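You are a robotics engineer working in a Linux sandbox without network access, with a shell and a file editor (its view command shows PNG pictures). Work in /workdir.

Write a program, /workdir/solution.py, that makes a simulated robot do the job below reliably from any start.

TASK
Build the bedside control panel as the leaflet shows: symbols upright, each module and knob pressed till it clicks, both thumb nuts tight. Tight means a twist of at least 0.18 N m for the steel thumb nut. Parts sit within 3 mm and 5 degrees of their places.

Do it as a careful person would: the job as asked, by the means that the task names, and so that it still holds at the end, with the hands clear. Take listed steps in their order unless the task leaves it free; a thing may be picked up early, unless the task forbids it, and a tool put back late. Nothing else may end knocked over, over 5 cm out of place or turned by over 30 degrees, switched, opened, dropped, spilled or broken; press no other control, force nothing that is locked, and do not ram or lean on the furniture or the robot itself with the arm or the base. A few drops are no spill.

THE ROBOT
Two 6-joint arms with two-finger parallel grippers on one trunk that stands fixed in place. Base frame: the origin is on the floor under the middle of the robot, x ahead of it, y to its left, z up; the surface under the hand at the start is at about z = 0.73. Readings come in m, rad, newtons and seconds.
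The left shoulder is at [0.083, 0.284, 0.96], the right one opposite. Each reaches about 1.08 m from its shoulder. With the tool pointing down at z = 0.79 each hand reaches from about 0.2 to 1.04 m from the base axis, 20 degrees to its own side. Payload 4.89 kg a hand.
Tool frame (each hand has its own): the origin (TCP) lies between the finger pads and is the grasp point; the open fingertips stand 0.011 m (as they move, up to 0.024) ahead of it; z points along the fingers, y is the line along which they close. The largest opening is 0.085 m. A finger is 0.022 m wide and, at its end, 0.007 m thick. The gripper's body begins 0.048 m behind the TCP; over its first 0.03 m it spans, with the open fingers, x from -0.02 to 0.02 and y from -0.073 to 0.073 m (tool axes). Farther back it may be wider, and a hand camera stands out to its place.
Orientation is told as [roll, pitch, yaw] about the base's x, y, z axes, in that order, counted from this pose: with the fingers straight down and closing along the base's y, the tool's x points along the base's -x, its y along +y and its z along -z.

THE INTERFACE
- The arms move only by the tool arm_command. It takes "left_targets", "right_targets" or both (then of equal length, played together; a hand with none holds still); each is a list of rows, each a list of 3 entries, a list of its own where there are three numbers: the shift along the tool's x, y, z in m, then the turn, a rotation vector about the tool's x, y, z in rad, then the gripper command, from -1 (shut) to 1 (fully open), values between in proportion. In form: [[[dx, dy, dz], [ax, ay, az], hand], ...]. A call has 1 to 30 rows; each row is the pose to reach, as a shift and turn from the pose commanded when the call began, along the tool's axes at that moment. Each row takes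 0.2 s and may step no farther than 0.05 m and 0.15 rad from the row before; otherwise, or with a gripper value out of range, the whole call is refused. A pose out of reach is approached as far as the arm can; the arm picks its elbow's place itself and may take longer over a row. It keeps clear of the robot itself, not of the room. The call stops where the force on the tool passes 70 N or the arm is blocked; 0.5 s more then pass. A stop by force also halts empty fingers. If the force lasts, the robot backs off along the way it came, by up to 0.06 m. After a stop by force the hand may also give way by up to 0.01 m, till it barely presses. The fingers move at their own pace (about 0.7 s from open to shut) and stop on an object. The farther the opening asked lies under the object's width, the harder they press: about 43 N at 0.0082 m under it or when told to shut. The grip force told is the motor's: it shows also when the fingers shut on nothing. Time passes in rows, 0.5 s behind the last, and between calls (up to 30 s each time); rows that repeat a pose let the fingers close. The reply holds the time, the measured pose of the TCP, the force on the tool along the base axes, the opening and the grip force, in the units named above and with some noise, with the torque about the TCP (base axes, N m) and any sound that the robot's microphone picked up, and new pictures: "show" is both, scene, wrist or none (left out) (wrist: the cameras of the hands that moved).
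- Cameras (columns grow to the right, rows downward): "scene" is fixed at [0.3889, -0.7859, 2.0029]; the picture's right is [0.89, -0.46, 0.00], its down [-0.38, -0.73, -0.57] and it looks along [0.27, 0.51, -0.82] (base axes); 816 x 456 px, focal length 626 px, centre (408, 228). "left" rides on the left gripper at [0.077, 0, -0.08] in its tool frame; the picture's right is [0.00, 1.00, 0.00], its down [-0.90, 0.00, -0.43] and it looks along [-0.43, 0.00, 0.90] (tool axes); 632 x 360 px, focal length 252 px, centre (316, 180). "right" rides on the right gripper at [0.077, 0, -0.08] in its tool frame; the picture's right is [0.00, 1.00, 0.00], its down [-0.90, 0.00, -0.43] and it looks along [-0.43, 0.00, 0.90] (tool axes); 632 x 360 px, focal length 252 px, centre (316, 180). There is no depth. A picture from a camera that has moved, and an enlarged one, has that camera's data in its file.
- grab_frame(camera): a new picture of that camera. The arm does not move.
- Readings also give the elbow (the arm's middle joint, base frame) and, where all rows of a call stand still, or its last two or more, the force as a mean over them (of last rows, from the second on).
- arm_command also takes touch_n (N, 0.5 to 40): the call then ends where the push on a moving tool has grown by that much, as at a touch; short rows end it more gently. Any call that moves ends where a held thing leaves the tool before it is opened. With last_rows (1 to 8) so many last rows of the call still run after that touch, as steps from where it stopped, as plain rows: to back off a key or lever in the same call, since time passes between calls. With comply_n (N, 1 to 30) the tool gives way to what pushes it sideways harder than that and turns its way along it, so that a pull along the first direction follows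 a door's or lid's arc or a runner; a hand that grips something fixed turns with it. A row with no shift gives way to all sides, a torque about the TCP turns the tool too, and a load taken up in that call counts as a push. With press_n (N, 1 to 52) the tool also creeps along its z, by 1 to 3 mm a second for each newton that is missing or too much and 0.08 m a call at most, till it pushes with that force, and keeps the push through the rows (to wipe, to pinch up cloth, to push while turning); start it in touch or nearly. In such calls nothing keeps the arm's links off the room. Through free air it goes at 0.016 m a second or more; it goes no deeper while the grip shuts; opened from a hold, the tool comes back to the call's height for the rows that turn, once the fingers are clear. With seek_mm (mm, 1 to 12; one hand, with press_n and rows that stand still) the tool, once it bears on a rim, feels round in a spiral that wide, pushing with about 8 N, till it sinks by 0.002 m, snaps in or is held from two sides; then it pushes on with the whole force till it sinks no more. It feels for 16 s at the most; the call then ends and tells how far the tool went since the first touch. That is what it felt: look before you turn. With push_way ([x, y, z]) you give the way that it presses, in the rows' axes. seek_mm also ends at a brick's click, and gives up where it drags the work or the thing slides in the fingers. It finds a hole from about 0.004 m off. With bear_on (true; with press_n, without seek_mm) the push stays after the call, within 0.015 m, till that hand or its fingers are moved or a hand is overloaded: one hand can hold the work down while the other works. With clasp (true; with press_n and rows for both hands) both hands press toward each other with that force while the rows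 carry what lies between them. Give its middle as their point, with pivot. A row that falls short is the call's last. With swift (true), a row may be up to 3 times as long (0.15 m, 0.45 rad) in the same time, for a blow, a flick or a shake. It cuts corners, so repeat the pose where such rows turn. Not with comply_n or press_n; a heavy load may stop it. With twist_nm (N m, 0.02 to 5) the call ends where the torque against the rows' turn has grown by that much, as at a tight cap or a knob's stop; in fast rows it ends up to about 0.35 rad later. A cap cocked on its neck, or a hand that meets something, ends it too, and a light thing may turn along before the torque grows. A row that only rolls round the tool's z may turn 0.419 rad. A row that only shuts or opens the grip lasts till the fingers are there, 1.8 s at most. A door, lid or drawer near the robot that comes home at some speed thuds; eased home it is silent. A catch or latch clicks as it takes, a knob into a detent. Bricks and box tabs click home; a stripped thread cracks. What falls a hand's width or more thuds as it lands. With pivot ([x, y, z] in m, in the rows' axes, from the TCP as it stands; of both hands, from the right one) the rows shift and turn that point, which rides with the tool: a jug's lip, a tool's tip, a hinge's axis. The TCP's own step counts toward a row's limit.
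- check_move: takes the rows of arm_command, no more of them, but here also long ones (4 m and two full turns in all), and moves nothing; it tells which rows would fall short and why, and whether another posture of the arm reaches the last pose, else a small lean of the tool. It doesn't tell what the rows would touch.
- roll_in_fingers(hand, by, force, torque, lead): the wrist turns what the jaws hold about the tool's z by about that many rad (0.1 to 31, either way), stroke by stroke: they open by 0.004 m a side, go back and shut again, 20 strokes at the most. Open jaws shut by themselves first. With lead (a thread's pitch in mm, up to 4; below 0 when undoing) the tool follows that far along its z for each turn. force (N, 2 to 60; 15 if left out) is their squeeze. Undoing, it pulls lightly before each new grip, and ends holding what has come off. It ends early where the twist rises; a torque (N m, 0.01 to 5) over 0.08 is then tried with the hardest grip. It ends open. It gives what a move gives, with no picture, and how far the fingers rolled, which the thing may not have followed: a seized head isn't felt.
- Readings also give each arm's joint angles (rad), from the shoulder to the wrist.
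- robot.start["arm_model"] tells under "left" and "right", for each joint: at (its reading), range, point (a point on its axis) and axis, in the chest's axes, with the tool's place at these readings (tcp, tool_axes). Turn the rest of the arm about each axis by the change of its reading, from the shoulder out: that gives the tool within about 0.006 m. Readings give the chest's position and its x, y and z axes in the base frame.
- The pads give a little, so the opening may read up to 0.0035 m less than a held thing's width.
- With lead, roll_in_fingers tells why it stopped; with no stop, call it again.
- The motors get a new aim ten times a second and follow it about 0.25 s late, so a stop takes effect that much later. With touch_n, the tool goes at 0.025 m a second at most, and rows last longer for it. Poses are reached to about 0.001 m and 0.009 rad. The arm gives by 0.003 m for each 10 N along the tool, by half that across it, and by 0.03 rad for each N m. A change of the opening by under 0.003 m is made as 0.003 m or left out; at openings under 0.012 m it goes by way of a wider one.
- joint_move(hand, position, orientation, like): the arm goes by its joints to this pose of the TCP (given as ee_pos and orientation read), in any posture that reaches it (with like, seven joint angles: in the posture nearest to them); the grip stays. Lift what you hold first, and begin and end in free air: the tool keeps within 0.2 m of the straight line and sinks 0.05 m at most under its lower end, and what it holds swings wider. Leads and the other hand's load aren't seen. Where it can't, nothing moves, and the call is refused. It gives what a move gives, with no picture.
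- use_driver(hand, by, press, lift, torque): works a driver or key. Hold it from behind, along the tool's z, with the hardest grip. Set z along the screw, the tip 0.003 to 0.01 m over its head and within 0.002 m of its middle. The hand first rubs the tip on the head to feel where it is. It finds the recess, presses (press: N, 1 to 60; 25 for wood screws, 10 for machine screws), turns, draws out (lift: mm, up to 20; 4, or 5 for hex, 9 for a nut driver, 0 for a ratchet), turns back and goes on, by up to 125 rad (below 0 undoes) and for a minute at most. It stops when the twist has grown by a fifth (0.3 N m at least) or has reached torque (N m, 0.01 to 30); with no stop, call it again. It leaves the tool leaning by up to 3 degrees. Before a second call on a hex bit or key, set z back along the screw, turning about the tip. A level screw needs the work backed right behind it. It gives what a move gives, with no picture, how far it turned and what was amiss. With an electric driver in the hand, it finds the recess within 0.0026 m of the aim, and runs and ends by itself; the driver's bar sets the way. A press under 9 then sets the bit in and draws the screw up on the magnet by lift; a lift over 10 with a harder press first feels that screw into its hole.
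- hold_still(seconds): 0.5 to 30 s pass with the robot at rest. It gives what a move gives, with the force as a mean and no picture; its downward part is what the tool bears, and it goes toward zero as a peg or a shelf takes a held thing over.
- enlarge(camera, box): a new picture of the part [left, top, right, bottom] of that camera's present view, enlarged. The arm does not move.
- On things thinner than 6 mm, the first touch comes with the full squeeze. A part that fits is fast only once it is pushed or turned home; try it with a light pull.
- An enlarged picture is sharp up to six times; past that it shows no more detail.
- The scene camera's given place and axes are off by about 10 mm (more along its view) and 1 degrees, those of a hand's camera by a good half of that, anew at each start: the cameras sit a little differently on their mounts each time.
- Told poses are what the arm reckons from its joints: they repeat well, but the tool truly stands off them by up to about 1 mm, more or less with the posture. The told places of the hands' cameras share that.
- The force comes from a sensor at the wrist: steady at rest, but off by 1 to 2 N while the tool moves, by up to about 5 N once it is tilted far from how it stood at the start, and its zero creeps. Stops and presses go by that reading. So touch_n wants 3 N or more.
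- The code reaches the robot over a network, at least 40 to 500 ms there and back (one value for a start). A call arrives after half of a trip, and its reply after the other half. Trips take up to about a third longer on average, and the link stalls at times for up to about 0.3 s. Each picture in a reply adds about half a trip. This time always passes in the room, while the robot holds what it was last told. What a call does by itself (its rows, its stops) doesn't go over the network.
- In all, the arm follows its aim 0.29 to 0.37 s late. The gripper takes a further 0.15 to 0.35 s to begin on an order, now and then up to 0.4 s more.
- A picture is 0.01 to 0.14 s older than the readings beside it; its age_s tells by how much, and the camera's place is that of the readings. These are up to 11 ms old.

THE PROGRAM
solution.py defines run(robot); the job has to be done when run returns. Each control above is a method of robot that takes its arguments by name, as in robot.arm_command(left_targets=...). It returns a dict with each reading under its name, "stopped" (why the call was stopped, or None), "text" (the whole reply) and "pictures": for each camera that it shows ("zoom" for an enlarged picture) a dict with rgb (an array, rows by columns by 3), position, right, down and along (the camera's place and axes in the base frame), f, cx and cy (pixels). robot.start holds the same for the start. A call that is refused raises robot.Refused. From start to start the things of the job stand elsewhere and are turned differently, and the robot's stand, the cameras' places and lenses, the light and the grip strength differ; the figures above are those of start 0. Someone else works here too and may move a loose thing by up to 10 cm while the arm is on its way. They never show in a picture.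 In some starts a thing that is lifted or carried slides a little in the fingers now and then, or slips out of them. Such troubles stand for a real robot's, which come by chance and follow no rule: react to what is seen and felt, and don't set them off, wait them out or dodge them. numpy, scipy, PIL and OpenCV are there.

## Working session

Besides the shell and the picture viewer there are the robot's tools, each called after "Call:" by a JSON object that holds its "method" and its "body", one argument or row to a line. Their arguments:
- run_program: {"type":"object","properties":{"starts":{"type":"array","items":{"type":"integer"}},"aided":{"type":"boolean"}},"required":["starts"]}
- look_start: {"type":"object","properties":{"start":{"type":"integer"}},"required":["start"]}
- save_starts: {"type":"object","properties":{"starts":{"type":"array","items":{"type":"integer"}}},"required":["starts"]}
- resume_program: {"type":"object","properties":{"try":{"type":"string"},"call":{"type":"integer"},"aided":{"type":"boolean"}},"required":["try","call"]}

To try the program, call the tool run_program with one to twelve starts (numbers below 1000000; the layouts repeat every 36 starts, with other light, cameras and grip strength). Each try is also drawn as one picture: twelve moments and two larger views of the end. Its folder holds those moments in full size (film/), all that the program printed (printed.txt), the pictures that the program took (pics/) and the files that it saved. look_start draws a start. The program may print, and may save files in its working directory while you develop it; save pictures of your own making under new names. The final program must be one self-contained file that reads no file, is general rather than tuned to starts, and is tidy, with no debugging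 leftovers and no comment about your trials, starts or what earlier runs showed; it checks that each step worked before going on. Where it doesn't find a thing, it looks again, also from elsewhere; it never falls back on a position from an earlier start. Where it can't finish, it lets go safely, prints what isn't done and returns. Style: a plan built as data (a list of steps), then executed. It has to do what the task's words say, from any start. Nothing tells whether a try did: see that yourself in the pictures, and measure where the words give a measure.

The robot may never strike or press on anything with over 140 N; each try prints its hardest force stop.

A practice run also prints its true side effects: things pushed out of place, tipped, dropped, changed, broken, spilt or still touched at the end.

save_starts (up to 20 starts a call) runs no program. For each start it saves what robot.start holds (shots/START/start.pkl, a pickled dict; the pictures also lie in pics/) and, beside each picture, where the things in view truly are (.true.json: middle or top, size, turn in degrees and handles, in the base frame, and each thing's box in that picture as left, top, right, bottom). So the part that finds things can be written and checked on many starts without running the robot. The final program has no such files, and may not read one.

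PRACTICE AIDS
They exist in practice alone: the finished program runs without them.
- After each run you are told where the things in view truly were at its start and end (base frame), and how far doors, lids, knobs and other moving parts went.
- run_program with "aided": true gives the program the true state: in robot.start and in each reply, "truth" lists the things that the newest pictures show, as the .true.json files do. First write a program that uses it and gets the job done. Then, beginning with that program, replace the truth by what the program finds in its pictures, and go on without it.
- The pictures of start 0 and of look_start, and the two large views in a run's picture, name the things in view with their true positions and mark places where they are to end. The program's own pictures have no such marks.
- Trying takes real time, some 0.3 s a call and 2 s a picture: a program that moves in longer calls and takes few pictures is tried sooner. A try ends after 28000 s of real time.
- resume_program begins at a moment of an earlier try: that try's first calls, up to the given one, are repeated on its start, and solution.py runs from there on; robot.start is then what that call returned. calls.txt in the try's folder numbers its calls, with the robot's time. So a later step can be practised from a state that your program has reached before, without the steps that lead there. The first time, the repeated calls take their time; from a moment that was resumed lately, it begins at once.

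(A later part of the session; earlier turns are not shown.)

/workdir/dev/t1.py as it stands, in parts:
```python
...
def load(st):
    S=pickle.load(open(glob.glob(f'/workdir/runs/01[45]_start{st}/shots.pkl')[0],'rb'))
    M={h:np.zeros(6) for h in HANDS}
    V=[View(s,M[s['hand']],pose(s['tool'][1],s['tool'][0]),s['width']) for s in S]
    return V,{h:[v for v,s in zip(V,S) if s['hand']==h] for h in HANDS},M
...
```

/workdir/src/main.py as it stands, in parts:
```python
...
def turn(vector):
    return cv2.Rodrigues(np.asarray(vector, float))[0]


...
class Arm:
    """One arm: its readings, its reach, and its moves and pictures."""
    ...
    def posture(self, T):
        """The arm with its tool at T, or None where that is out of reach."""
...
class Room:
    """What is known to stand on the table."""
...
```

View /workdir/runs/035_start185/film.png

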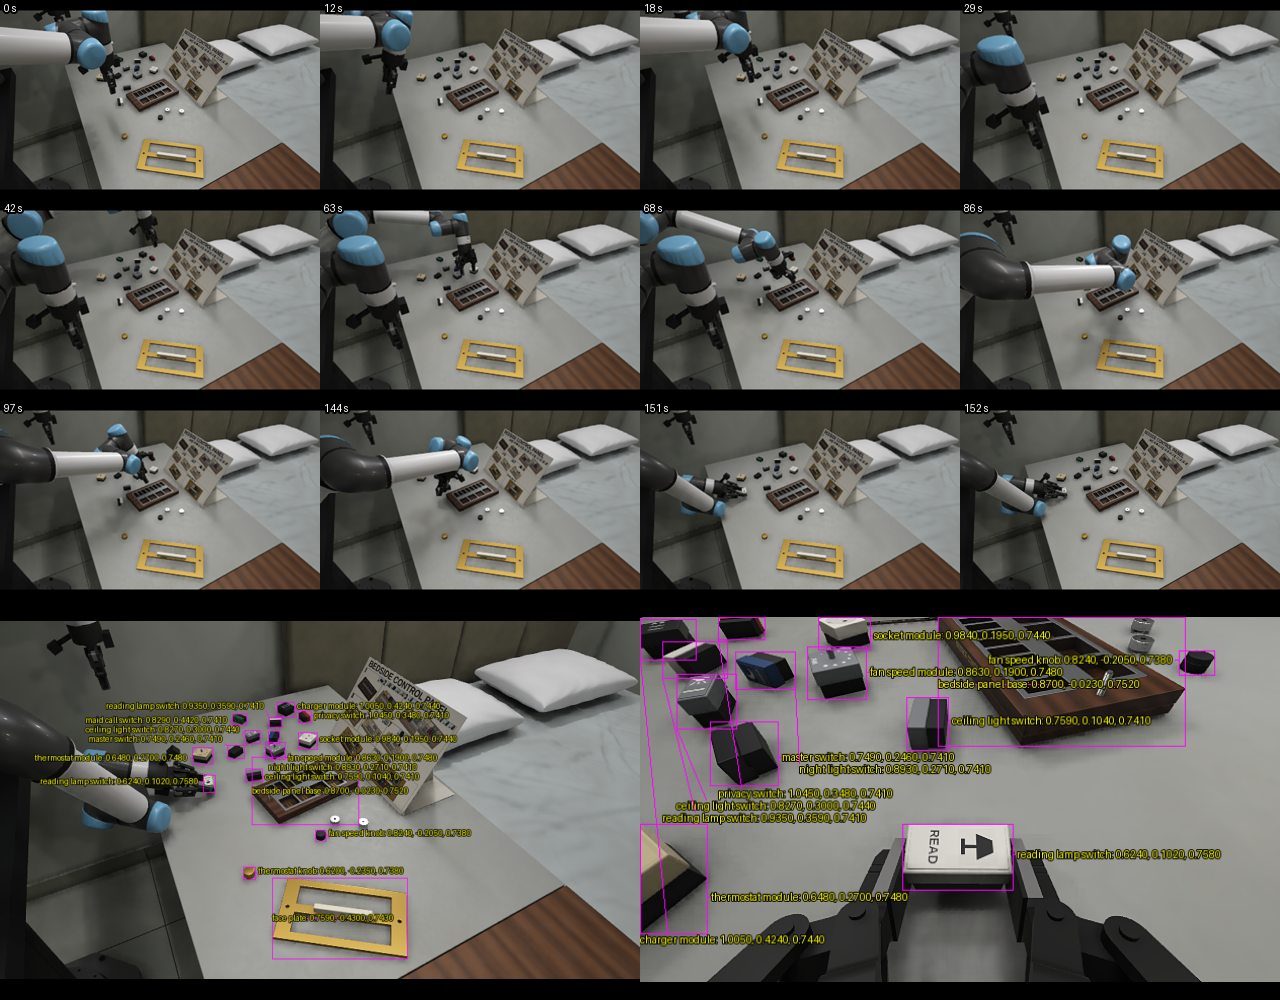

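```bash
cd /workdir/dev; export OMP_NUM_THREADS=1; cat > t40.py <<'E'
import sys, pickle, math; sys.path.insert(0,'../src')
import numpy as np
from main import *
st = pickle.load(open('../runs/035_start185/st.pkl','rb'))
s0 = pickle.load(open('../shots/5/start.pkl','rb')) if __import__('os').path.exists('../shots/5/start.pkl') else None
print(st.keys())
am = s0['arm_model']['right']; print(am)
# forward kinematics of joint points
q = np.array(st['right_joint angles']); at=np.array(am['at']); P=[np.array(p) for p in am['point']]; A=[np.array(a) for a in am['axis']]; tcp=np.array(am['tcp'])
for i in range(7):
    R=turn(A[i]*(q[i]-at[i]))
    for j in range(i+1,7): P[j]=P[i]+R@(P[j]-P[i]); A[j]=R@A[j]
    tcp=P[i]+R@(tcp-P[i])
c=np.array(st['chest position'])
for p,a in zip(P,A): print((p+c).round(3), a.round(2))
print(tcp+c)
class R: start=dict(s0); 
R.start.update(st); R.start['pictures']={}
arm=Arm(R,'right',Room())
po=arm.posture(arm.T); print(po.stretch, po.roll, po.bulk.reshape(5,-1,3).mean(1).round(3), po.bulk[:,2].min())
E
python t40.py
```

```text
dict_keys(['stopped', 'text', 'clock', 'left_ee_pos', 'left_orientation', 'left_ft_force', 'left_torque', 'left_width', 'left_gripper_force', 'left_joint angles', 'left_elbow', 'right_ee_pos', 'right_orientation', 'right_ft_force', 'right_torque', 'right_width', 'right_gripper_force', 'right_joint angles', 'right_elbow', "right joints allow a turn about the tool's z of", 'the right forearm leant on something, up to 82 N', 'chest position', 'chest axes', 'hardest press of base, trunk or arm so far', 'stops so far', 'stopped in row 18 (right hand)', 'arm_model'])
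{'at': [0.037, 0.49009, 0.0, 1.38928, 1.8771, 1.56975, 0.03665], 'range': [[-2.96706, 2.96706], [-1.65806, 1.95477], [0.0, 0.0], [0.03491, 2.86234], [-1.15192, 4.76475], [-2.96706, 2.96706], [-3.05433, 3.05433]], 'point': [[0.06, -0.42, 0.0], [0.0549, -0.2821, 0.0], [0.0549, -0.2821, 0.0], [0.2596, -0.4056, 0.375], [0.6329, -0.3918, 0.2559], [0.6282, -0.2648, 0.2559], [0.7279, -0.261, 0.1557]], 'axis': [[0.0, 0.0, 1.0], [-0.037, 0.9993, 0.0], [0.0, 0.0, 0.0], [-0.037, 0.9993, 0.0], [0.037, -0.9993, 0.0], [-0.9993, -0.037, 0.0023], [-0.0023, 0.001, -1.0]], 'slides': [False, False, False, False, False, False, False], 'tcp': [0.7275, -0.2609, 0.0137], 'tool_axes': [[-1.0, -0.0005, 0.0023], [-0.0005, 1.0, 0.001], [-0.0023, 0.001, -1.0]]}
[ 0.059 -0.421  0.96 ] [0. 0. 1.]
[-0.043 -0.327  0.96 ] [-0.74  0.68  0.  ]
[-0.043 -0.327  0.96 ] [0. 0. 0.]
[ 0.314 -0.132  1.139] [-0.74  0.68  0.  ]
[0.441 0.007 0.795] [ 0.74 -0.68 -0.  ]
[0.347 0.093 0.795] [-0.45 -0.49 -0.74]
[0.481 0.126 0.826] [ 0.89 -0.16 -0.43]
[0.60709644 0.10367839 0.76467766]
0.5972075368215882 -2.538441286470899 [[0.393 0.142 0.87 ]
 [0.37  0.118 0.833]
 [0.348 0.093 0.795]
 [0.397 0.048 0.795]
 [0.446 0.003 0.795]] 0.73534180452301
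```

View /workdir/runs/035_start185/pics/085_scene.png

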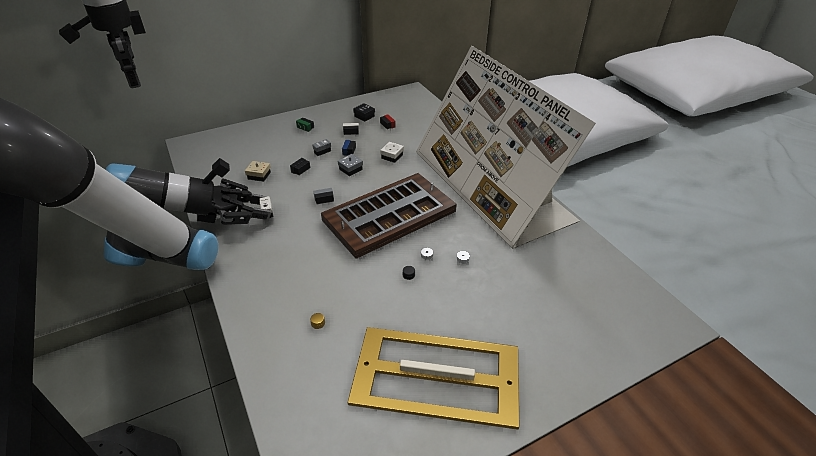

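```bash
cd /workdir; sed -n 1240,1620p src/main.py
```

```text
            cost, T = min(options, key=lambda option: option[0])
            if cost < math.inf:
                self.travel(arm, T, opening)
                taken.append(T)
                views.append(arm.look())
                views[-1].screens += arm.load_screen()
        return views

    def sweep(self, arm, rows):
        """Views of this arm's side of the table, row by row: (x, lean in degrees)."""
        columns = [0.37, 0.1] if arm.side == 'left' else [-0.4, -0.1]
        sway = math.sin(2 * self.searches)  # each search looks from elsewhere
        return [view for i, (x, lean) in enumerate(rows) for y in columns[::(-1) ** i]
                for view in self.look_from(arm, pose(turn(0.4 * sway * Z) @ turn(lean * DEG * Y) @ DOWN,
                                                     (x - 0.05 * sway, y, 1.0 - 0.05 * abs(sway))))]

    def sweep_table(self, arm):
        near = self.room.table[0, 3] - 0.4
        return self.sweep(arm, [(max(near + 0.17, 0.42), 0), (near + 0.34, -5), (near + 0.49, -14)])

    def locate(self, shape, views, yaws, cell, allowed, height=0.0):
        """The best match of a big flat shape anywhere ahead of the robot."""
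        grid = Grid((0.15, -0.75), (1.35, 0.7), cell)
        scan = Scan(shape, pose(at=Z * (self.room.floor + height)), yaws, views, grid)
        return scan.best(allowed(grid.points(self.room.floor)))[1]

    def find_base(self, views):
        room = self.room
        tried = []
        for _ in range(3):
            T = self.locate(room.panel, views, range(0, 360, 3), 3 * MM, lambda points: room.on_table(points, 0.06) & apart(points, tried, 0.04))
            near = nearest_views(views, T, 3)
            supports = [np.mean([pin_down(room.panel, T @ flip, view)[1] for view in near] or 0) for flip in Part.FLIPS[:2]]
            if max(supports) > 0.62:
                room.base = T @ Part.FLIPS[np.argmax(supports)]
                return
            tried.append(T)
        raise Trouble('the base is not to be seen')

    def find_table(self, views):
        ahead = lambda points: (abs(points[..., :2] - [0.75, 0]) < [0.25, 0.16]).all(-1)
        self.room.table = self.locate(TABLE, views, range(-6, 7), 7 * MM, ahead)

    def find_leaflet(self, views):
        room = self.room
        behind = lambda points: (abs(carry(inverse(room.table), points)[..., :2] - [0.28, 0]) < [0.08, 0.25]).all(-1)
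        T = self.locate(LEAFLET, views, np.arange(-15, 16, 1.5), 4 * MM, behind)
        T, _ = align(SHEET, T @ SHEET_ON_LEAFLET, views, extents((20, 0), (60, 0), (0, 4)), extents((0, 0.1), (0, 0.1), (1, 0)))
        room.leaflet = T @ inverse(SHEET_ON_LEAFLET)

    def find_plate(self, views):
        """Looks for the face plate flat on the table, and failing that propped on the base or on a part."""
        room = self.room

        def guess(height, off_base):
            allowed = lambda points: room.on_table(points, 0.04) & apart(points, [room.base], off_base)
            T = self.locate(PLATE, views, range(0, 180, 2), 3 * MM, allowed, height)
            return PLATE, T, nearest_views(views, T)

        T, support = align(*guess(0, 0.14), extents((6, 0), (6, 0), (0, 2)), extents((0, 0.02), (0, 0.02), (1, 0)))
        if support < 0.75:
            fits = [fit_propped(*guess(*where)) for where in ((0.008, 0.14), (0.02, 0.05), (0.03, 0), (0.045, 0))]
            T, support = max([(T, support + 0.05), *fits], key=lambda fit: fit[1])
        if support > 0.65:
            room.loose.append(Part(FACE_PLATE, T))

    def take_stock(self, views, around=None):
        """Drops the known parts that these views don't bear out, and adds those that are new."""
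        room = self.room
        for part in list(room.loose):
            near = nearest_views(views, part.T)
            if near and (around is None or np.linalg.norm(part.T[:2, 3] - around[:2]) < 0.15 + part.sort.half[0]):
                part.T, support = align(part.shape, part.rested(room.floor), near,
                                        extents((4, 0), (4, 0), (0, 0 if part.sort.round else 6)),
                                        extents((0, 0.02), (0, 0.02), (0.5, 0.02)), screens=room.screens(part.T, [part]))
                if support < SEEN:
                    room.loose.remove(part)
        wanted = [step.kind for step in self.todo]
        if FACE_PLATE in wanted and not any(p.kind is FACE_PLATE for p in room.loose + [a.load for a in self.arms if a.load]):
            self.find_plate(views)
        middle, half = (room.table[:2, 3], [0.4, 0.575]) if around is None else (around[:2], 0.17)
        grid = Grid(middle - half, middle + half, 1.8 * MM)
        points = grid.points(room.floor)
        relief = Relief(room)
        allowed = room.on_table(points, 0.012) & (relief.clearance(points).T > 6 * MM)
        for shape, T in room.things():
            if shape is PLATE:
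                allowed &= (abs(carry(inverse(T), points)[..., :2]) > [0.14, 0.08]).any(-1)
        found = find_parts(views, grid, allowed, room.floor, thorough=self.searches > 0)
        room.loose += [part for part in found if relief.clearance(carry(part.T, 0.45 * part.sort.skin)).all()]

    def survey(self):
        """Finds table, leaflet and base, calibrates both cameras on the base, and finds the parts."""
        room, (left, right) = self.room, self.arms
        room.table = room.leaflet = room.base = None
        left.mount[:] = right.mount[:] = 0
        views = {arm: self.sweep(arm, [(0.46, CAMERA_TILT)]) for arm in (left, right)}
        self.find_table(views[left] + views[right])
        for arm in (right, left):
            views[arm] += self.sweep_table(arm)
        self.find_leaflet(views[left] + views[right])
        self.find_base(views[right])
        for arm in (left, right):
            close = self.look_around(arm, room.base[:3, 3] + FRAME_TOP * MM * Z, (24, 0, 48, 0, 48), 0.22)
            T, support = calibrate(room.panel, room.base, close, views[arm])
            if support < 0.75:
                raise Trouble(f'the {arm.side} camera could not be calibrated on the base')
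            room.base, arm.floor = T, T[2, 3]
            views[arm] += close
        room.floor = (left.floor + right.floor) / 2
        views = views[left] + views[right]
        self.find_table(views)
        self.find_leaflet(views)
        self.take_stock(views)

    def search_table(self):
        self.searches += 1
        self.take_stock([view for arm in self.arms for view in self.sweep_table(arm)])

    def look_again(self, arm, point):
        point = np.array([*point[:2], self.room.floor])
        self.take_stock(self.look_around(arm, point, (12, 24, 12), 0.3, high=12), point)

    def search_strays(self):
        """Looks for a missing part where it would not lie flat: where it was lost, on the base and on the face plate."""
        places = [self.room.base[:3, 3]] + [part.T[:3, 3] for part in self.room.loose if part.kind is FACE_PLATE]
        any(self.clear_stray(place) for place in self.unsettled[-1:] + places)

    def share_out(self):
        """The kind that each loose part is to serve as; the kinds still to fit share out the parts by their looks."""
        loose, wanted = self.room.loose, [step.kind for step in self.todo if step.kind]
        misfits = np.array([[part.misfit.get(kind, 1e3) for kind in wanted] for part in loose]).reshape(-1, len(wanted))
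        return {loose[i]: wanted[j] for i, j in zip(*linear_sum_assignment(np.minimum(misfits, 20))) if misfits[i, j] < 20}

    def find(self, kind):
        for search in (lambda: None, self.search_table, self.search_strays):
            search()
            mine = [part for part, share in self.share_out().items() if share is kind]
            if mine:
                return min(mine, key=lambda part: min(effort(arm, part.T) for arm in self.arms) - 2 * part.T[2, 2])
        raise Trouble(f'the {kind.name} is not to be seen')

    def inspect(self, arm, part):
        """Measures and reads a part from just above; tells whether it lies as was thought."""
        before, kind = part.T, part.kind
        small = kind is not FACE_PLATE
        view = arm.look(part.T[:3, 3], 2 if small else 1)
        view.screens += self.room.screens(part.T, [part])
        spin = 0 if part.sort.round and abs(part.T[2, 2]) > 0.5 else 10 if small else 3
        part.T, support = align(part.shape, part.rested(arm.floor), [view], extents((7, 0), (7, 0), (0, spin)),
                                extents((0, 0.02), (0, 0.02), (0.3, 0.02)))
        if small and support > 0.45:
            part.read([view], arm.floor)
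            share = self.share_out().get(part, part.kind)
            if part.misfit[share] < part.misfit[part.kind] + 5:
                part.take_for(share)
            support = max(support, part.support)
        found_again = any(np.linalg.norm(place - part.T[:3, 3]) < 0.01 for place in self.unsettled)
        if support < (0.45 if found_again else SEEN):
            self.room.loose.remove(part)
            raise Trouble(f'the {kind.name} is no longer where it was', before)
        distance, angle = gap(before, part.T)
        return part.kind is kind and distance < 6 * MM and angle < 8 * DEG

    def measure_load(self, arm):
        """Measures how the load sits in the fingers. It may have swung, or slid down between the pads; the picture
        tells little of its distance, so a slide in any other direction has to fit clearly better to be believed."""
        part, T, view = arm.load, arm.T @ arm.load_pose, arm.look()
        axes, down = arm.T[:3, :3], unit(-arm.T[2, :3] * [1, 0, 1])
        axes = axes @ np.column_stack([np.cross(Y, down), Y, down])
        fits = []
        for across, along, swing, doubt in ((0, 4, 5, 0), (0, 10, 12, 0.05), (3, 6, 5, 0.15), (8, 12, 15, 0.3), (14, 14, 35, 0.35)):
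            found, support = align(part.shape, T, [view], extents((across, 0), (1.2, swing), (along, 0)),
                                   extents((0.25, 1), (1, 0), (0, 1)), axes)
            fits.append((support - doubt, found))
        support, found = max(fits, key=lambda fit: fit[0])
        if support < 0.4:
            raise Trouble(f'the {part.kind.name} is not to be made out in the fingers')
        arm.load_pose = inverse(arm.T) @ found

    def check_print(self, arm):
        """Makes sure that no other symbol, and no upside-down one, fits the held module's face clearly better."""
        part, T = arm.load, arm.T @ arm.load_pose
        view = arm.look(T[:3, 3], 2)
        own = print_match(part.kind, T, [view]) or 0
        for kind, flip in itertools.product(part.misfit, Part.FLIPS[:2]):
            if (print_match(kind, T @ flip, [view]) or 0) > max(own + 0.2, 0.5):
                raise Trouble(f'the part in the fingers is not an upright {part.kind.name}')

    def sits(self, arm, step):
        """Looks from above whether the step's part is on its seat, or no more than a push or a thread above it."""
        sort, seat = step.kind.sort, self.room.seat(step)
        view = arm.look(seat[:3, 3], 1 if sort is PLATES else 2)
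        view.screens += [(self.room.base, self.room.panel.boxes - [[0], [MM]])]
        T, support = align(sort.shape, shifted(seat, Z * sort.rim / 3), [view], extents((2.5, 0), (2.5, 0), (sort.rim / MM / 2, 0)),
                           extents((0, 0.5), (0, 0.5), (0, 0 if sort.round else 1)))
        if sort.module:
            return any((print_match(step.kind, at, [view]) or 0) > 0.35 for at in (T, seat))
        return support > 0.72 and T[2, 3] < seat[2, 3] + 4 * MM if sort is PLATES else support > 0.55

    def already_on(self, step):
        """If the step's part was left on its seat by an earlier attempt, returns the arm that is now above it."""
        for grip in self.seat_grips(step)[:1] if self.carried_to else ():
            self.hover(grip.arm, step, grip.hold, grip.width + SPARE_OPENING)
            if self.sits(grip.arm, step):
                return grip.arm
        return None

    def measure_base(self, arm):
        """Measures the base from above a seat; tells whether it stands as was thought."""
        room, before = self.room, self.room.base
        view, screens = arm.look(), room.screens(room.base, [room.panel])
        if self.carried_to and not arm.load:
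            screens.append((room.seat(self.carried_to), self.carried_to.kind.sort.shape.boxes))
        view.screens += arm.load_screen() + screens
        T, support = align(room.panel, levelled(before, arm.floor), [view], extents((6, 0), (6, 0), (0, 3)),
                           extents((0, 0.02), (0, 0.02), (0.3, 0)))
        if support > 0.6:
            room.base = T
        else:
            self.find_base(self.look_around(arm, before[:3, 3], (12, 24), 0.33))
        return support > 0.6 and gap(before, T)[0] < 6 * MM

    # ---- choosing grips and spots

    def seat_relief(self, *without):
        return Relief(self.room, [self.room.panel, *without])

    def best_seat(self, arm, step, relief, hold, points):
        """The least awkward of the step's like seats for this hold, and its cost."""
        seats = [self.room.seat(step, yaw) for yaw in step.kind.turns]
        costs = [relief.strain_down(arm, T @ hold, points) + effort(arm, T @ hold) / 10 for T in seats]
        return min(costs), step.kind.turns[int(np.argmin(costs))]

    def seat_grips(self, step, relief=None):
        """The grips with which this step's seat is in reach, the easiest first."""
        relief = relief or self.seat_relief()
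        grips = [Grip(self.best_seat(arm, step, relief, hold, hand_points(round((width + SPARE_OPENING) / MM)))[0], arm, hold, width, Z)
                 for arm, (hold, width) in itertools.product(self.arms, upright_holds(step.kind.sort)[:2])]
        return sorted((grip for grip in grips if grip.cost < math.inf), key=lambda grip: grip.cost)

    def seats_within(self, limit, shift=np.zeros(3)):
        """Whether all the seats still to fill can be reached at less than this cost, were the base shifted."""
        room, base = self.room, self.room.base
        relief = self.seat_relief(*room.loose)
        room.base = shifted(base, shift)
        within = all(any(grip.cost < limit for grip in self.seat_grips(step, relief)) for step in self.todo if step.kind)
        room.base = base
        return within

    def base_grips(self):
        """The grips for sliding the base: on a rib between two empty pockets, or on a fitted part."""
        holds = []
        empty = [step for step in self.todo if step.kind and step.kind.sort.module]
        for a, b in zip(empty, empty[1:]):
            if a.seat[1] == b.seat[1]:
                width = b.seat[0] - a.seat[0] - 2 * a.kind.sort.shape.boxes[0, 1, 0] - 1.2 * MM
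                holds += [(tool_hold((a.seat + b.seat) / 2 - 7.5 * MM * Z, turn(lean * DEG * X) @ -Z, side * X, width), width)
                          for side, lean in itertools.product((1, -1), range(-30, 31, 15))]
        plates = [step for step in self.room.fitted if step.kind is FACE_PLATE]
        for step in plates or self.room.fitted:
            holds += [(pose(at=step.seat) @ hold, width) for hold, width in upright_holds(step.kind.sort)]
        relief, grips = self.seat_relief(), []
        for arm, (hold, width) in itertools.product(self.arms, holds):
            cost = relief.strain_down(arm, self.room.base @ hold, arm.points(width + SPARE_OPENING))
            grips.append(Grip(cost + 10 * np.linalg.norm(hold[:2, 3]) + 4 * (1 + hold[2, 2]), arm, hold, width, Z))
        return sorted((grip for grip in grips if grip.cost < math.inf), key=lambda grip: grip.cost)

    def grip_to_fit(self, part, step):
        """The best grip that takes the part straight to its seat, if there is one."""
        if part.T[2, 2] < 0.9:
            return None
        here, there = Relief(self.room, [part]), self.seat_relief(part)
        grips = []
        for arm, (hold, width) in itertools.product(self.arms, upright_holds(part.sort)):
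            points = arm.points(width + SPARE_OPENING)
            cost = here.strain_down(arm, part.T @ hold, points) + effort(arm, part.T @ hold)
            if cost < math.inf:
                grips.append(Grip(cost + self.best_seat(arm, step, there, hold, points)[0], arm, hold, width, Z))
        return min((g for g in grips if g.cost < math.inf), key=lambda g: g.cost, default=None)

    def grips_to_carry(self, part, without=()):
        relief, grips = Relief(self.room, [part, *without]), []
        for arm, (hold, width, up) in itertools.product(self.arms, carrying_holds(part.sort, np.rint(part.T[2, :3]))):
            T = part.T @ hold
            cost = relief.strain_down(arm, T, arm.points(width + SPARE_OPENING)) + effort(arm, T)
            leans = (1 + T[2, 2]) ** 2 + (1 + hold[:3, 2] @ up) ** 2
            cost += 6 * (1 - up[2]) + 4 * leans + 0.5 * (abs(hold[1, 1]) < 0.5 and not part.sort.round)
            if cost < math.inf:
                grips.append(Grip(cost, arm, hold, width, up))
        return sorted(grips, key=lambda g: g.cost)

    def stray_grips(self, part, top):
        """Grips from above on a thing of which only some points of its top are known. The best are deep, wide open
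        and square to its narrow side; after troubles other sides get their turn."""
        relief, grips = Relief(self.room), []
        yaws = np.radians(np.arange(0, 360, 10))
        bounds = [np.percentile((top - part.T[:3, 3]) @ turn(yaw * Z), (1, 99), axis=0)[:, :2] for yaw in yaws]
        least_area = min(np.prod(high - low) for low, high in bounds)
        for yaw, (low, high), spare in ((*pair, spare) for pair in zip(yaws, bounds) for spare in (45, 25, 12, 7)):
            R, width = turn(yaw * Z), max(high[1] - low[1], 0.022)
            opening = min(width + spare * MM, MAX_OPENING)
            points = np.vstack([hand_points(round(w / MM)) for w in np.linspace(width, opening, 3)])
            askew = 6 * np.prod(high - low) / least_area - 80 * (opening - width)
            askew += 0.3 * len(self.unsettled) * math.cos(2 * (yaw + self.searches))
            for arm, lean, depth in itertools.product(self.arms, (0, -20, 20), (18, 12, 7)):
                hold = tool_hold(R @ [*(low + high) / 2, part.sort.half[2] - depth * MM], R @ turn(lean * DEG * Y) @ -Z, R @ Y, width)
                cost = relief.strain_down(arm, part.T @ hold, points) / 3 + effort(arm, part.T @ hold)
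                grips.append(Grip(cost + askew + abs(lean) / 10 - depth / 3, arm, hold, opening - SPARE_OPENING, Z))
        return sorted((grip for grip in grips if grip.cost < math.inf), key=lambda grip: grip.cost)

    def free_spot(self, part, grip, takers, keep_clear):
        """A pose on open table in which the grip can leave the part for one of `takers` to pick up; or None."""
        room, arm = self.room, grip.arm
        relief = Relief(room, [part])
        spots = Grid((0.3, -0.55), (1.0, 0.5), 0.025).points(room.floor).reshape(-1, 3)
        spots = spots[room.on_table(spots, 0.07) & keep_clear(spots)]
        room_around = relief.clearance(spots) - np.linalg.norm(part.sort.half[:2]) * (1.15 if part.kind is FACE_PLATE else 1)
        reach = {a: abs(np.linalg.norm(spots[:, :2] - a.root[:2], axis=1) - 0.62) for a in self.arms}
        awkward = np.min([reach[a] + 0.05 * (a is not arm) for a in takers], 0)
        costs = (30 * np.maximum(0, 0.08 - room_around) + 10 * np.maximum(0, awkward - 0.17) + 10 * np.maximum(0, reach[arm] - 0.2)
                 + np.linalg.norm(spots - room.base[:3, 3], axis=1) + 0.5 * np.linalg.norm(spots - arm.T[:3, 3], axis=1)
                 + 0.3 * ~room.on_table(spots, 0.15))
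        costs[(room_around < 0.02) | (np.min([reach[a] for a in takers], 0) > 0.26)] = math.inf
        hand, start, options = hand_points(round((grip.width + SPARE_OPENING) / MM)), part.T @ grip.hold, [(math.inf, None)]
        tipping = [(hold, hand_points(round((width + SPARE_OPENING) / MM))) for hold, width, up in carrying_holds(part.sort, grip.up)
                   if up[2] > grip.up[2] + 0.5 and abs(hold[:3, 2] @ (up - grip.up)) < (0.2 if part.sort.round else 0.01)]

        def strain(T):
            """That of setting the part down at T, and of taking it up from there if it has yet to be tipped."""
            now = relief.strain_down(arm, T @ grip.hold, hand) + 0.15 * gap(T @ grip.hold, start)[1]
            later = (relief.strain_down(a, T @ hold, points) for a in self.arms for hold, points in tipping)
            return now + min(min(later, default=0), 8) if now < math.inf else now

        for i in np.argsort(costs)[:60]:
            if costs[i] >= options[min(8, len(options)) - 1][0] - 0.2:
                break
            options += [(costs[i] + strain(T), T) for T in resting_poses(part.sort, grip.up, spots[i], arm.floor)]
            options.sort(key=lambda option: option[0])
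        loaded = np.vstack([hand, carry(inverse(grip.hold), part.sort.skin)])
        return next((T for cost, T in options[:8] if cost < math.inf
                     and relief.route(arm, arm.aloft(start, loaded), arm.aloft(T @ grip.hold, loaded), loaded)), None)

    # ---- handling

    def pick(self, part, choose):
        """Picks the part up with the grip that `choose` gives once the part is seen to lie as thought.
        Returns that grip, or None when `choose` gives none."""
        for _ in range(4):
            kind, grip = part.kind, choose()
            if grip is None:
                return None
            arm = grip.arm
            self.travel(arm, part.T @ grip.hold, grip.width + SPARE_OPENING)
            as_thought = self.inspect(arm, part)
            if part.kind is not kind:
                return None
            if as_thought and Relief(self.room, [part]).strain(arm, part.T @ grip.hold, arm.points()) < math.inf:
                break
        else:
            raise Trouble(f'the {part.kind.name} keeps showing differently', part.T)
        short = arm.lower(part.T @ grip.hold, 6)
        if short > 3 * MM:
            arm.balked.append(arm.T)
            raise Trouble(f'the fingers met something at the {part.kind.name}', part.T)
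        if arm.stopped:
            arm.go(shifted(arm.T, 2 * MM * Z))
        arm.set_opening(0)
        if abs(arm.width - grip.width) > 3 * MM:
            arm.set_opening(grip.width + SPARE_OPENING)
            raise Trouble(f'the fingers missed the {part.kind.name}', part.T)
        self.room.loose.remove(part)
        off = (inverse(arm.T) @ part.T - inverse(grip.hold))[:3, 3] * [1, 0, 1]  # the fingers centre it along y
        arm.load, arm.load_pose, arm.load_width = part, shifted(inverse(grip.hold), off), grip.width
        arm.lift()
        return grip

    def set_down(self, arm, T):
        stray = arm.load.kind is STRAY
        self.travel(arm, T @ inverse(arm.load_pose))
        if not stray:
```

```bash
cd /workdir; sed -n 1620,1995p src/main.py
```

```text
        if not stray:
            with contextlib.suppress(Trouble):  # the touch tells the height, and the next grip begins with a look
                self.measure_load(arm)
        doubt = 42 * MM if stray else 4 * MM
        if arm.lower(shifted(T @ inverse(arm.load_pose), -doubt * Z), 4) > doubt + 10 * MM:
            raise Trouble(f'something is in the way under the {arm.load.kind.name}', T)
        part = arm.let_go()
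        if stray:
            return self.look_again(arm, T[:3, 3])
        part.T = part.sort.rested(pose(T[:3, :3], part.T[:3, 3]), arm.floor)
        self.room.loose.append(part)
        arm.lift()

    def clear_stray(self, point):
        """Looks near a point for a part that lies askew or on top of something, and puts it on open table.
        Tells whether there was one."""
        room, point = self.room, np.array([*point[:2], self.room.floor + 0.03])
        self.searches += 1
        looker = min(self.arms, key=lambda arm: abs(np.linalg.norm(point - arm.root) - 0.6))
        views = self.look_around(looker, point, (24, 24, 12, 24, 24), 0.27, high=12)
        self.take_stock(views, point)
        relief, coarse, fine = Relief(room), Grid(point - 0.19, point + 0.19, 1.6 * MM), Grid(point - 0.22, point + 0.22, MM)

        def known(grid):
            cells = grid.points(room.floor)
            return np.where(room.on_table(cells, 0) & ~apart(cells, [pose(at=point)], 0.17), relief.ample[relief.cells(cells)].T, 1)

        fitted = [room.seat(step) for step in room.fitted if step.kind.sort.round]
        on_things = (known(coarse) > 0.007) & (known(coarse) < 0.08) & apart(coarse.points(0), fitted, 0.015)
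        top = find_round_stray(views, coarse, on_things, looker.floor)
        if top is None:
            top = find_stray(views, fine, known(fine), looker.floor)
        if top is not None:
            self.carry_off(top)
        return top is not None

    def carry_off(self, top):
        """Takes the thing that has these points on its top to open table, unless it proves to be fast."""
        part = Part(STRAY, pose(at=[*(top[:, :2].min(0) + top[:, :2].max(0)) / 2, np.percentile(top[:, 2], 80) - STRAY.sort.half[2]]))
        for grip in self.stray_grips(part, top)[:10]:
            spot = self.free_spot(part, grip, self.arms, lambda points: apart(points, [part.T], 0.1))
            if spot is not None:
                break
        else:
            raise Trouble('no grip reaches a stray part', part.T)
        arm, goal = grip.arm, part.T @ grip.hold
        self.room.loose.append(part)
        try:
            self.travel(arm, shifted(goal, 0.04 * Z), grip.width + SPARE_OPENING)
        finally:
            self.room.loose.remove(part)
        empty = arm.weight
        if arm.lower(goal, 4) > 6 * MM:
            raise Trouble('the fingers met something at a stray part', part.T)
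        arm.set_opening(0)
        arm.command([arm.row(shifted(arm.T, Z * h * MM)) for h in (5, 10, 15, 20, 20, 20)], touch_n=10)
        if arm.stopped or arm.width < 9 * MM or arm.weight > empty + 3.5:
            arm.lower(goal, 4)
            arm.set_opening(grip.width + SPARE_OPENING)
            raise Trouble('a stray part could not be lifted', part.T)
        arm.load, arm.load_pose, arm.load_width = part, inverse(grip.hold), arm.width
        self.set_down(arm, spot)

    def shift(self, part, takers, keep_clear=lambda points: True, depth=0):
        """Moves a part to open table, tipping it toward upright; or moves a neighbour that is in the way of that."""
        spots = []

        def choose():
            for grip in self.grips_to_carry(part)[:25]:
                spots.append(self.free_spot(part, grip, takers, keep_clear))
                if spots[-1] is not None:
                    return grip
            return None

        kind, grip = part.kind, self.pick(part, choose)
        if grip:
            return self.set_down(grip.arm, spots[-1])
        if part.kind is not kind:
            return None
        neighbours = sorted((p for p in self.room.loose if p is not part), key=lambda p: gap(p.T, part.T)[0])[:6]
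        for count in (1, 2, 3) if depth < 2 else ():
            for blockers in itertools.combinations(neighbours, count):
                if self.grips_to_carry(part, blockers):
                    away = lambda points: keep_clear(points) & apart(points, [part.T], 0.2)
                    return self.shift(blockers[0], self.arms, away, depth + 1)
        if part.kind is FACE_PLATE:
            raise Trouble('no grip reaches the face plate', part.T)
        self.room.loose.remove(part)
        return self.carry_off(part.sort.top(part.T))

    def slide_base(self, shift):
        """Draws the base over the table by a level shift."""
        for _ in range(3):
            grips = self.base_grips()
            if not grips:
                raise Stuck('the base is out of reach')
            _, arm, hold, width, _ = grips[0]
            self.travel(arm, self.room.base @ hold, width + SPARE_OPENING)
            if self.measure_base(arm):
                break
        goal = self.room.base @ hold
        if arm.lower(goal, 6) > 3 * MM:
            raise Trouble('the fingers met something at the base', goal)
        arm.set_opening(0)
        start = arm.T
        if abs(arm.width - width) < 3.5 * MM:
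            arm.command([arm.row(shifted(start, shift * f)) for f in np.linspace(0.1, 1, 10)], touch_n=25)
        self.room.base = shifted(self.room.base, arm.T[:3, 3] - start[:3, 3])
        arm.set_opening(width + SPARE_OPENING)
        arm.lift()
        self.measure_base(arm)

    def fetch(self, step):
        """Brings the step's part, upright in a hand, to just above its seat; returns that arm and the tool's seated pose."""
        if self.unsettled and np.linalg.norm(self.unsettled[-1][:2] - self.room.base[:2, 3]) < 0.28:
            self.clear_stray(self.room.base[:3, 3])
        if not self.seat_grips(step):
            self.bring_near(step)
        earlier = []
        for _ in range(8):
            part, seat = self.find(step.kind), self.room.seat(step)
            takers = {grip.arm for grip in self.seat_grips(step, self.seat_relief(part))}
            if not takers:
                nearest = min(self.room.loose, key=lambda other: gap(other.T, seat)[0] - other.sort.half[0])
                self.shift(nearest, self.arms, lambda points: apart(points, [seat], 0.2))
                continue
            part.kind = step.kind
            grip = self.pick(part, lambda: self.grip_to_fit(part, step) if part.kind is step.kind else None)
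            if grip:
                break
            if part is self.find(step.kind) and not self.grip_to_fit(part, step):
                earlier.append(part.T)
                self.shift(part, takers, lambda points: apart(points, earlier[:-1], 0.08))
        else:
            raise Trouble(f'the {step.kind.name} could not be brought to hand')
        arm, self.carried_to = grip.arm, step
        seat = self.hover(arm, step, inverse(arm.load_pose))
        self.measure_load(arm)
        if part.sort.module:
            self.check_print(arm)
        goal = seat @ inverse(arm.load_pose)
        if arm.lower(shifted(goal, Z * (part.sort.rim + 4 * MM)), 6) > 3 * MM:
            raise Trouble(f'something lies on the seat of the {step.kind.name}', seat)
        return arm, goal

    def press_on_top(self, arm, step):
        """Presses a part home with the fingertips; tells whether it clicked or stands at its height."""
        sort, seat = step.kind.sort, self.room.seat(step)
        arm.opening = 4 * MM if sort.round else 16 * MM
        closing = seat[:3, :3].T @ arm.T[:3, 1]
        goal = seat @ tool_hold(sort.half[2] * Z, -Z, unit((closing if sort.round else np.rint(closing)) * [1, 1, 0]), arm.opening)
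        arm.go(shifted(goal, Z * (sort.rim + 15 * MM)))
        home = False
        if arm.lower(shifted(goal, -3 * MM * Z), 5) < sort.rim + 1.5 * MM:
            home = arm.press(30) or abs(arm.T[2, 3] - goal[2, 3]) < 1.2 * MM
        arm.opening = 2 * sort.half[1] + SPARE_OPENING
        arm.go(shifted(goal, Z * (sort.rim + 25 * MM)))
        return home

    def run_down(self, arm, step, turned):
        """Turns a nut on its stud, stroke by stroke, till it is tight. `turned` is how far it has gone already."""
        width, arm.load = 2 * NUTS.half[1], None
        grasp = (self.room.seat(step) @ tool_hold(2 * MM * Z, -Z, Y, width))[:3, 3]
        relief, points = self.seat_relief(), arm.points(width + 8 * MM)

        def free_roll(way):
            poses = (pose(arm.T[:3, :3] @ turn(way * 0.1 * k * Z), grasp + 4 * MM * Z) for k in range(1, 60))
            return 0.1 * len(list(itertools.takewhile(lambda T: relief.strain(arm, T, points) < math.inf, poses))) - 0.1

        def roll(angle, pace, sink=0.0, **options):
            count = math.ceil(abs(angle) / pace)
            down = -sink * arm.T[2, :3]
            arm.command([(down * k / count, angle * k / count * Z) for k in range(1, count + 1)], **options)

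        limit = turned + 70
        while turned < limit:
            if arm.opening or free_roll(1) < 0.9:
                arm.set_opening(width + 8 * MM)
                if free_roll(-1) > 0.1:
                    arm.go(shifted(arm.T, 8 * MM * Z))
                    roll(-free_roll(-1), 0.4)
                arm.lower(pose(turn(lean_and_yaw(arm.T[:3, :3])[1] * Z) @ DOWN, grasp), 8)
                arm.set_opening(0)
                if abs(arm.width - width) > 3 * MM:
                    raise Trouble('the thumb nut is not between the fingers', arm.T)
            pace = 0.4 if turned + free_roll(1) < 31 else 0.14
            angle = min(max(free_roll(1), 0.1), 29 * pace)
            yaw, slack_twist = lean_and_yaw(arm.T[:3, :3])[1], arm.twist if arm.twist < 0.2 else 0
            roll(angle, pace, MM * angle / (2 * math.pi), twist_nm=0.15, **({'press_n': 4} if turned < 7 else {}))
            turned += max((yaw - lean_and_yaw(arm.T[:3, :3])[1] + 0.3) % (2 * math.pi) - 0.3, 1)
            if arm.stopped and self.tighten(arm, free_roll(1), slack_twist):
                return
        arm.set_opening(width + 8 * MM)
        self.carry_off(NUTS.top(self.room.seat(step)))
        raise Trouble('the thumb nut turned without getting tight')

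    def tighten(self, arm, room_to_turn, slack_twist):
        """Turns on in small steps; tells whether the twist has twice come well over what a tight nut needs."""
        twists = [0, 0]
        for _ in range(min(12, int(room_to_turn / 0.06))):
            arm.command([(np.zeros(3), 0.06 * Z)])
            twists.append(arm.twist - slack_twist)
            if min(twists[-2:]) > 2.2 * TIGHT or max(twists[-2:]) < max(twists) - 0.05:  # enough, or the fingers slip
                break
        return sorted(twists)[-2] > 1.4 * TIGHT

    def confirm(self, arm, step):
        arm.lift()
        if not self.sits(arm, step):
            raise Trouble(f'the {step.kind.name} does not show on its seat', self.room.seat(step))

    # ---- the steps

    def look_over(self, _):
        try:
            self.survey()
        finally:
            self.searches += 1

    def bring_near(self, _):
        """Slides the base toward the robot, clearing its way first, where some of its seats are out of reach."""
        room = self.room
        outline = carry(room.base, BASE.corners()[0])

        def room_beside(shift, points):
            way = cv2.convexHull(np.vstack([outline, outline + shift])[:, :2].astype(np.float32))
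            return np.array([-cv2.pointPolygonTest(way, (float(x), float(y)), True) for x, y, _ in points])

        def in_the_way(shift):
            return [part for part in room.loose if room_beside(shift, carry(part.T, part.sort.skin)).min() < 15 * MM]

        if self.seats_within(1.2):
            return
        shifts = [np.array([-x, y, 0]) for x in np.arange(0.02, 0.32, 0.02) for y in (0, -0.04, 0.04, -0.08, 0.08)]
        shifts.sort(key=lambda shift: np.linalg.norm(shift) + 0.03 * len(in_the_way(shift)))
        shift = next((s for s in shifts if room.on_table(outline + s, 0.02).all() and self.seats_within(0.5, s)), None)
        if shift is None:
            raise Stuck('there is no place for the base where all its seats are in reach')
        for _ in range(12):
            for part in in_the_way(shift)[:1]:
                self.shift(part, self.arms, lambda points: room_beside(shift, points) > 0.06 + part.sort.half[0])
        if not in_the_way(shift):
            self.slide_base(shift)
        if not self.seats_within(1.2):
            raise Trouble('the base is still too far off')

    def snap_in(self, step):
        """Sets a module or knob on its seat and presses it till it clicks."""
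        arm, clicked, rim = self.already_on(step), False, step.kind.sort.rim
        if not arm:
            arm, goal = self.fetch(step)
            arm.lower(shifted(goal, -2 * MM * Z), 4)
            unslid = self.room.seat(step) @ upright_holds(step.kind.sort)[0][0]
            caught = arm.T[2, 3] > min(goal[2, 3], unslid[2, 3]) + rim - 2 * MM
            clicked = arm.clicked or arm.press(26, seek=4 if caught else None)
            if not clicked and arm.T[2, 3] - goal[2, 3] > rim - 3 * MM:
                raise Trouble(f'the {step.kind.name} did not go in')
            arm.let_go()
            self.confirm(arm, step)
        if not clicked and not self.press_on_top(arm, step):
            self.carry_off(step.kind.sort.top(shifted(self.room.seat(step), Z * rim / 2)))
            raise Trouble(f'the {step.kind.name} did not click')

    def lay_on(self, step):
        """Lays the face plate over the modules and studs."""
        arm, goal = self.fetch(step)
        on_studs = arm.lower(shifted(goal, -3 * MM * Z), 5) > 7 * MM
        arm.press(12, seek=3 if on_studs else None)
        if arm.T[2, 3] - goal[2, 3] > 4 * MM:
            raise Trouble('the face plate did not go down')
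        arm.let_go()
        self.confirm(arm, step)

    def screw_on(self, step):
        """Sets a thumb nut on its stud, runs it down and tightens it."""
        arm = self.already_on(step)
        if not arm:
            arm, goal = self.fetch(step)
            if arm.lower(goal, 4) > NUTS.rim - 1.5 * MM:
                arm.press(6, seek=3)
            if arm.T[2, 3] - goal[2, 3] > NUTS.rim - 1.5 * MM:
                raise Trouble('the thumb nut did not find its stud')
        self.run_down(arm, step, 0 if arm.load else 31)
        arm.set_opening(2 * NUTS.half[1] + 8 * MM)
        self.confirm(arm, step)

    # ---- running the plan

    def recover(self, trouble):
        """Gets the hands up and empty, and looks again where things may have moved."""
        for arm in self.arms:
            if not arm.load and not arm.opening:
                arm.set_opening(min(arm.width + SPARE_OPENING, MAX_OPENING))
            arm.lift()
        if trouble.near is not None and self.room.base is not None:
            looker = min(self.arms, key=lambda arm: (not arm.load, np.linalg.norm(arm.T[:3, 3] - trouble.near)))
            self.unsettled.append(trouble.near)
            self.look_again(looker, trouble.near)
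        for arm in (arm for arm in self.arms if arm.load):
            hold = inverse(arm.load_pose)
            ups = sorted([*np.eye(3), *-np.eye(3)], key=lambda up: hold[:3, 2] @ up - 0.25 * up[2])
            arm.load.T = arm.T @ arm.load_pose
            spot = self.free_spot(arm.load, Grip(0, arm, hold, arm.load_width, ups[0]), [arm], lambda points: True)
            if spot is None:
                raise Stuck(f'there is no room to put the {arm.load.kind.name} down')
            self.set_down(arm, spot)

    def do(self, step):
        trouble = None
        for _ in range(self.ATTEMPTS):
            try:
                if trouble:
                    self.recover(trouble)
                return step.action(self, step)
            except Trouble as new:
                trouble = new
            except (ValueError, IndexError, cv2.error) as error:
                trouble = Trouble(f'a measurement could not be worked out ({error})')
            print(f'Trying again: {trouble}.')
        raise Stuck(str(trouble))

    def withdraw(self):
        """Lets go of whatever is still held and takes both hands clear."""
        for _ in range(3):
            try:
                self.recover(Trouble('the work ends'))
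                for arm in sorted(self.arms, key=lambda arm: -gap(arm.T, arm.rest)[0]):
                    self.travel(arm, arm.rest, MAX_OPENING, rest_other=False)
                return
            except (Trouble, Stuck) as trouble:
                print(f'While withdrawing: {trouble}.')
        for arm in (arm for arm in self.arms if arm.load):
            with contextlib.suppress(Trouble):
                arm.lower(shifted(arm.T, Z * (arm.floor - arm.T[2, 3])), 4)
                arm.let_go()
                arm.lift()

    def carry_out(self, plan):
        self.todo = list(plan)
        try:
            while self.todo:
                step = self.todo[0]
                self.do(step)
                if step.kind:
                    self.room.fit(step)
                self.todo, self.carried_to, self.unsettled = self.todo[1:], None, []
                for arm in self.arms:
                    arm.balked.clear()
        except Stuck as reason:
            print(f'Stopped: {reason}.')
        self.withdraw()
        left = [step.kind.name if step.kind else step.action.__name__.replace('_', ' ') for step in self.todo]
        print(f'Not done: {", ".join(left)}.' if left else 'The panel is built.')


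def seated(action, kind, x, y, z):
    return Step(action, kind, np.array([x, y, z]) * MM)


# The leaflet's steps, in its order. Seats are in mm on the base, whose +y is up for the symbols.
PLAN = [
    Step(Worker.look_over, None, None),
    Step(Worker.bring_near, None, None),
    *[seated(Worker.snap_in, kind, *seat, FRAME_TOP)
      for kind, seat in zip((THERMOSTAT, SOCKET, CHARGER, FAN), WIDE_SEATS)],
    *[seated(Worker.snap_in, kind, *seat, FRAME_TOP)
      for kind, seat in zip((READING, CEILING, MASTER, NIGHT, PRIVACY, MAID, CEILING, READING), SWITCH_SEATS)],
    seated(Worker.lay_on, FACE_PLATE, 0, 0, FRAME_TOP),
    *[seated(Worker.screw_on, THUMB_NUT, x, 0, 41) for x in STUDS],
    seated(Worker.snap_in, GOLD_KNOB, *WIDE_SEATS[0], 49),
    seated(Worker.snap_in, BLACK_KNOB, *WIDE_SEATS[3], 49),
]


def run(robot):
    Worker(robot).carry_out(PLAN)
```

```bash
cd /workdir; grep -h "blocked" runs/03[0-4]*/log.txt runs/02*/log.txt | cut -c1-260 | head -20; grep -n "seat print" runs/034_start182/log.txt | head -30; sed -n '/^\[391/p' runs/034_start182/log.txt; cd runs/034_start182; ls f039[3-5]* f040[4-6]* f043[4-6]*; python - <<'E'
import cv2,glob,numpy as np
fs=sorted(glob.glob('f0394*')+glob.glob('f0405*')+glob.glob('f0435*'))
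cv2.imwrite('/workdir/v/a.png',np.vstack([cv2.imread(f) for f in fs]))
E
```

```text
[310 679]     l {} [0.6893, 0.3147, 0.8218] F [0.0, -0.6, -1.2] Tz -0.01 w 0.0551 stopped in row 2 (left hand): the arm was blocked (forearm on something outside); the commanded pose is now the measured one  ['the left forearm leant on something, up to 79 N', 
[310 679] TROUBLE the left arm was stopped (stopped in row 2 (left hand): the arm was blocked (forearm on something outside); the commanded pose is now the measured one) (0.6893 0.3147 0.8218) 
[319 714]     l {} [0.6947, 0.3168, 0.8257] F [0.5, -0.3, -1.5] Tz -0.04 w 0.0545 stopped in row 2 (left hand): the arm was blocked (forearm on something outside); the commanded pose is now the measured one  ['the left forearm leant on something, up to 79 N', 
[319 714] TROUBLE the left arm was stopped (stopped in row 2 (left hand): the arm was blocked (forearm on something outside); the commanded pose is now the measured one) (0.6947 0.3168 0.8257) 
[328 742]     l {} [0.6929, 0.3272, 0.826] F [0.1, 0.0, -1.4] Tz -0.01 w 0.0545 stopped in row 2 (left hand): the arm was blocked (forearm on something outside); the commanded pose is now the measured one  ['the left forearm leant on something, up to 80 N', 'h
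[328 742] TROUBLE the left arm was stopped (stopped in row 2 (left hand): the arm was blocked (forearm on something outside); the commanded pose is now the measured one) (0.6929 0.3272 0.8260) 
[337 772]     l {} [0.6934, 0.3168, 0.8247] F [0.0, -0.7, -1.2] Tz -0.03 w 0.0545 stopped in row 2 (left hand): the arm was blocked (forearm on something outside); the commanded pose is now the measured one  ['the left forearm leant on something, up to 79 N', 
[337 772] TROUBLE the left arm was stopped (stopped in row 2 (left hand): the arm was blocked (forearm on something outside); the commanded pose is now the measured one) (0.6934 0.3168 0.8247) 
[346 802]     l {} [0.6927, 0.3158, 0.8247] F [0.1, -0.5, -1.3] Tz -0.03 w 0.0545 stopped in row 2 (left hand): the arm was blocked (forearm on something outside); the commanded pose is now the measured one  ['the left forearm leant on something, up to 82 N', 
[346 802] TROUBLE the left arm was stopped (stopped in row 2 (left hand): the arm was blocked (forearm on something outside); the commanded pose is now the measured one) (0.6927 0.3158 0.8247) 
[355 833]     l {} [0.6927, 0.3277, 0.8255] F [-1.6, -4.2, 0.8] Tz -0.01 w 0.0545 stopped in row 2 (left hand): the arm was blocked (forearm on something outside); the commanded pose is now the measured one  ['the left forearm leant on something, up to 77 N', 
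[355 833] TROUBLE the left arm was stopped (stopped in row 2 (left hand): the arm was blocked (forearm on something outside); the commanded pose is now the measured one) (0.6927 0.3277 0.8255) 
[365 863]     l {} [0.6938, 0.3284, 0.8257] F [0.0, -0.4, -1.3] Tz -0.01 w 0.0545 stopped in row 2 (left hand): the arm was blocked (forearm on something outside); the commanded pose is now the measured one  ['the left forearm leant on something, up to 72 N', 
[365 863] TROUBLE the left arm was stopped (stopped in row 2 (left hand): the arm was blocked (forearm on something outside); the commanded pose is now the measured one) (0.6938 0.3284 0.8257) 
[375 897]     l {'touch_n': 6} [0.6935, 0.3161, 0.8227] F [-0.4, -0.2, -0.8] Tz 0.02 w 0.0539 stopped in row 4 (left hand): the arm was blocked (forearm on something outside); the commanded pose is now the measured one  ['the left forearm leant on something, u
[384 930]     l {} [0.6915, 0.3276, 0.8245] F [-2.4, -4.5, 0.4] Tz 0.02 w 0.0539 stopped in row 2 (left hand): the arm was blocked (forearm on something outside); the commanded pose is now the measured one  ['the left forearm leant on something, up to 80 N', '
[384 930] TROUBLE the left arm was stopped (stopped in row 2 (left hand): the arm was blocked (forearm on something outside); the commanded pose is now the measured one) (0.6915 0.3276 0.8245) 
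[394 966]     l {'touch_n': 6} [0.6914, 0.3286, 0.821] F [-1.6, -4.2, -2.3] Tz -0.03 w 0.0539 stopped in row 4 (left hand): the arm was blocked (forearm on something outside); the commanded pose is now the measured one  ['the left forearm leant on something, u
[404 999]     l {'touch_n': 6} [0.6933, 0.329, 0.8206] F [0.1, 0.1, -0.6] Tz 0.0 w 0.0539 stopped in row 4 (left hand): the arm was blocked (forearm on something outside); the commanded pose is now the measured one  ['the left forearm leant on something, up to
[414 1033]     l {'touch_n': 6} [0.6921, 0.328, 0.8203] F [-0.6, -3.1, -2.9] Tz -0.06 w 0.0539 stopped in row 4 (left hand): the arm was blocked (forearm on something outside); the commanded pose is now the measured one  ['the left forearm leant on something, 
[391 957]     r {'press_n': 26, 'seek_mm': 4} [0.673, -0.027, 0.7806] F [-1.1, -1.1, 1.0] Tz -0.02 w 0.0445 stopped in row 3 (right hand): it sank and bears again, or is held from two sides; the commanded pose is now the measured one snap ['the right tool went since the first touch: [-0.0009, -0.0005, -0.0016]']
f0394_165.jpg
f0404_166.jpg
f0405_167.jpg
f0434_168.jpg
f0435_169.jpg
```

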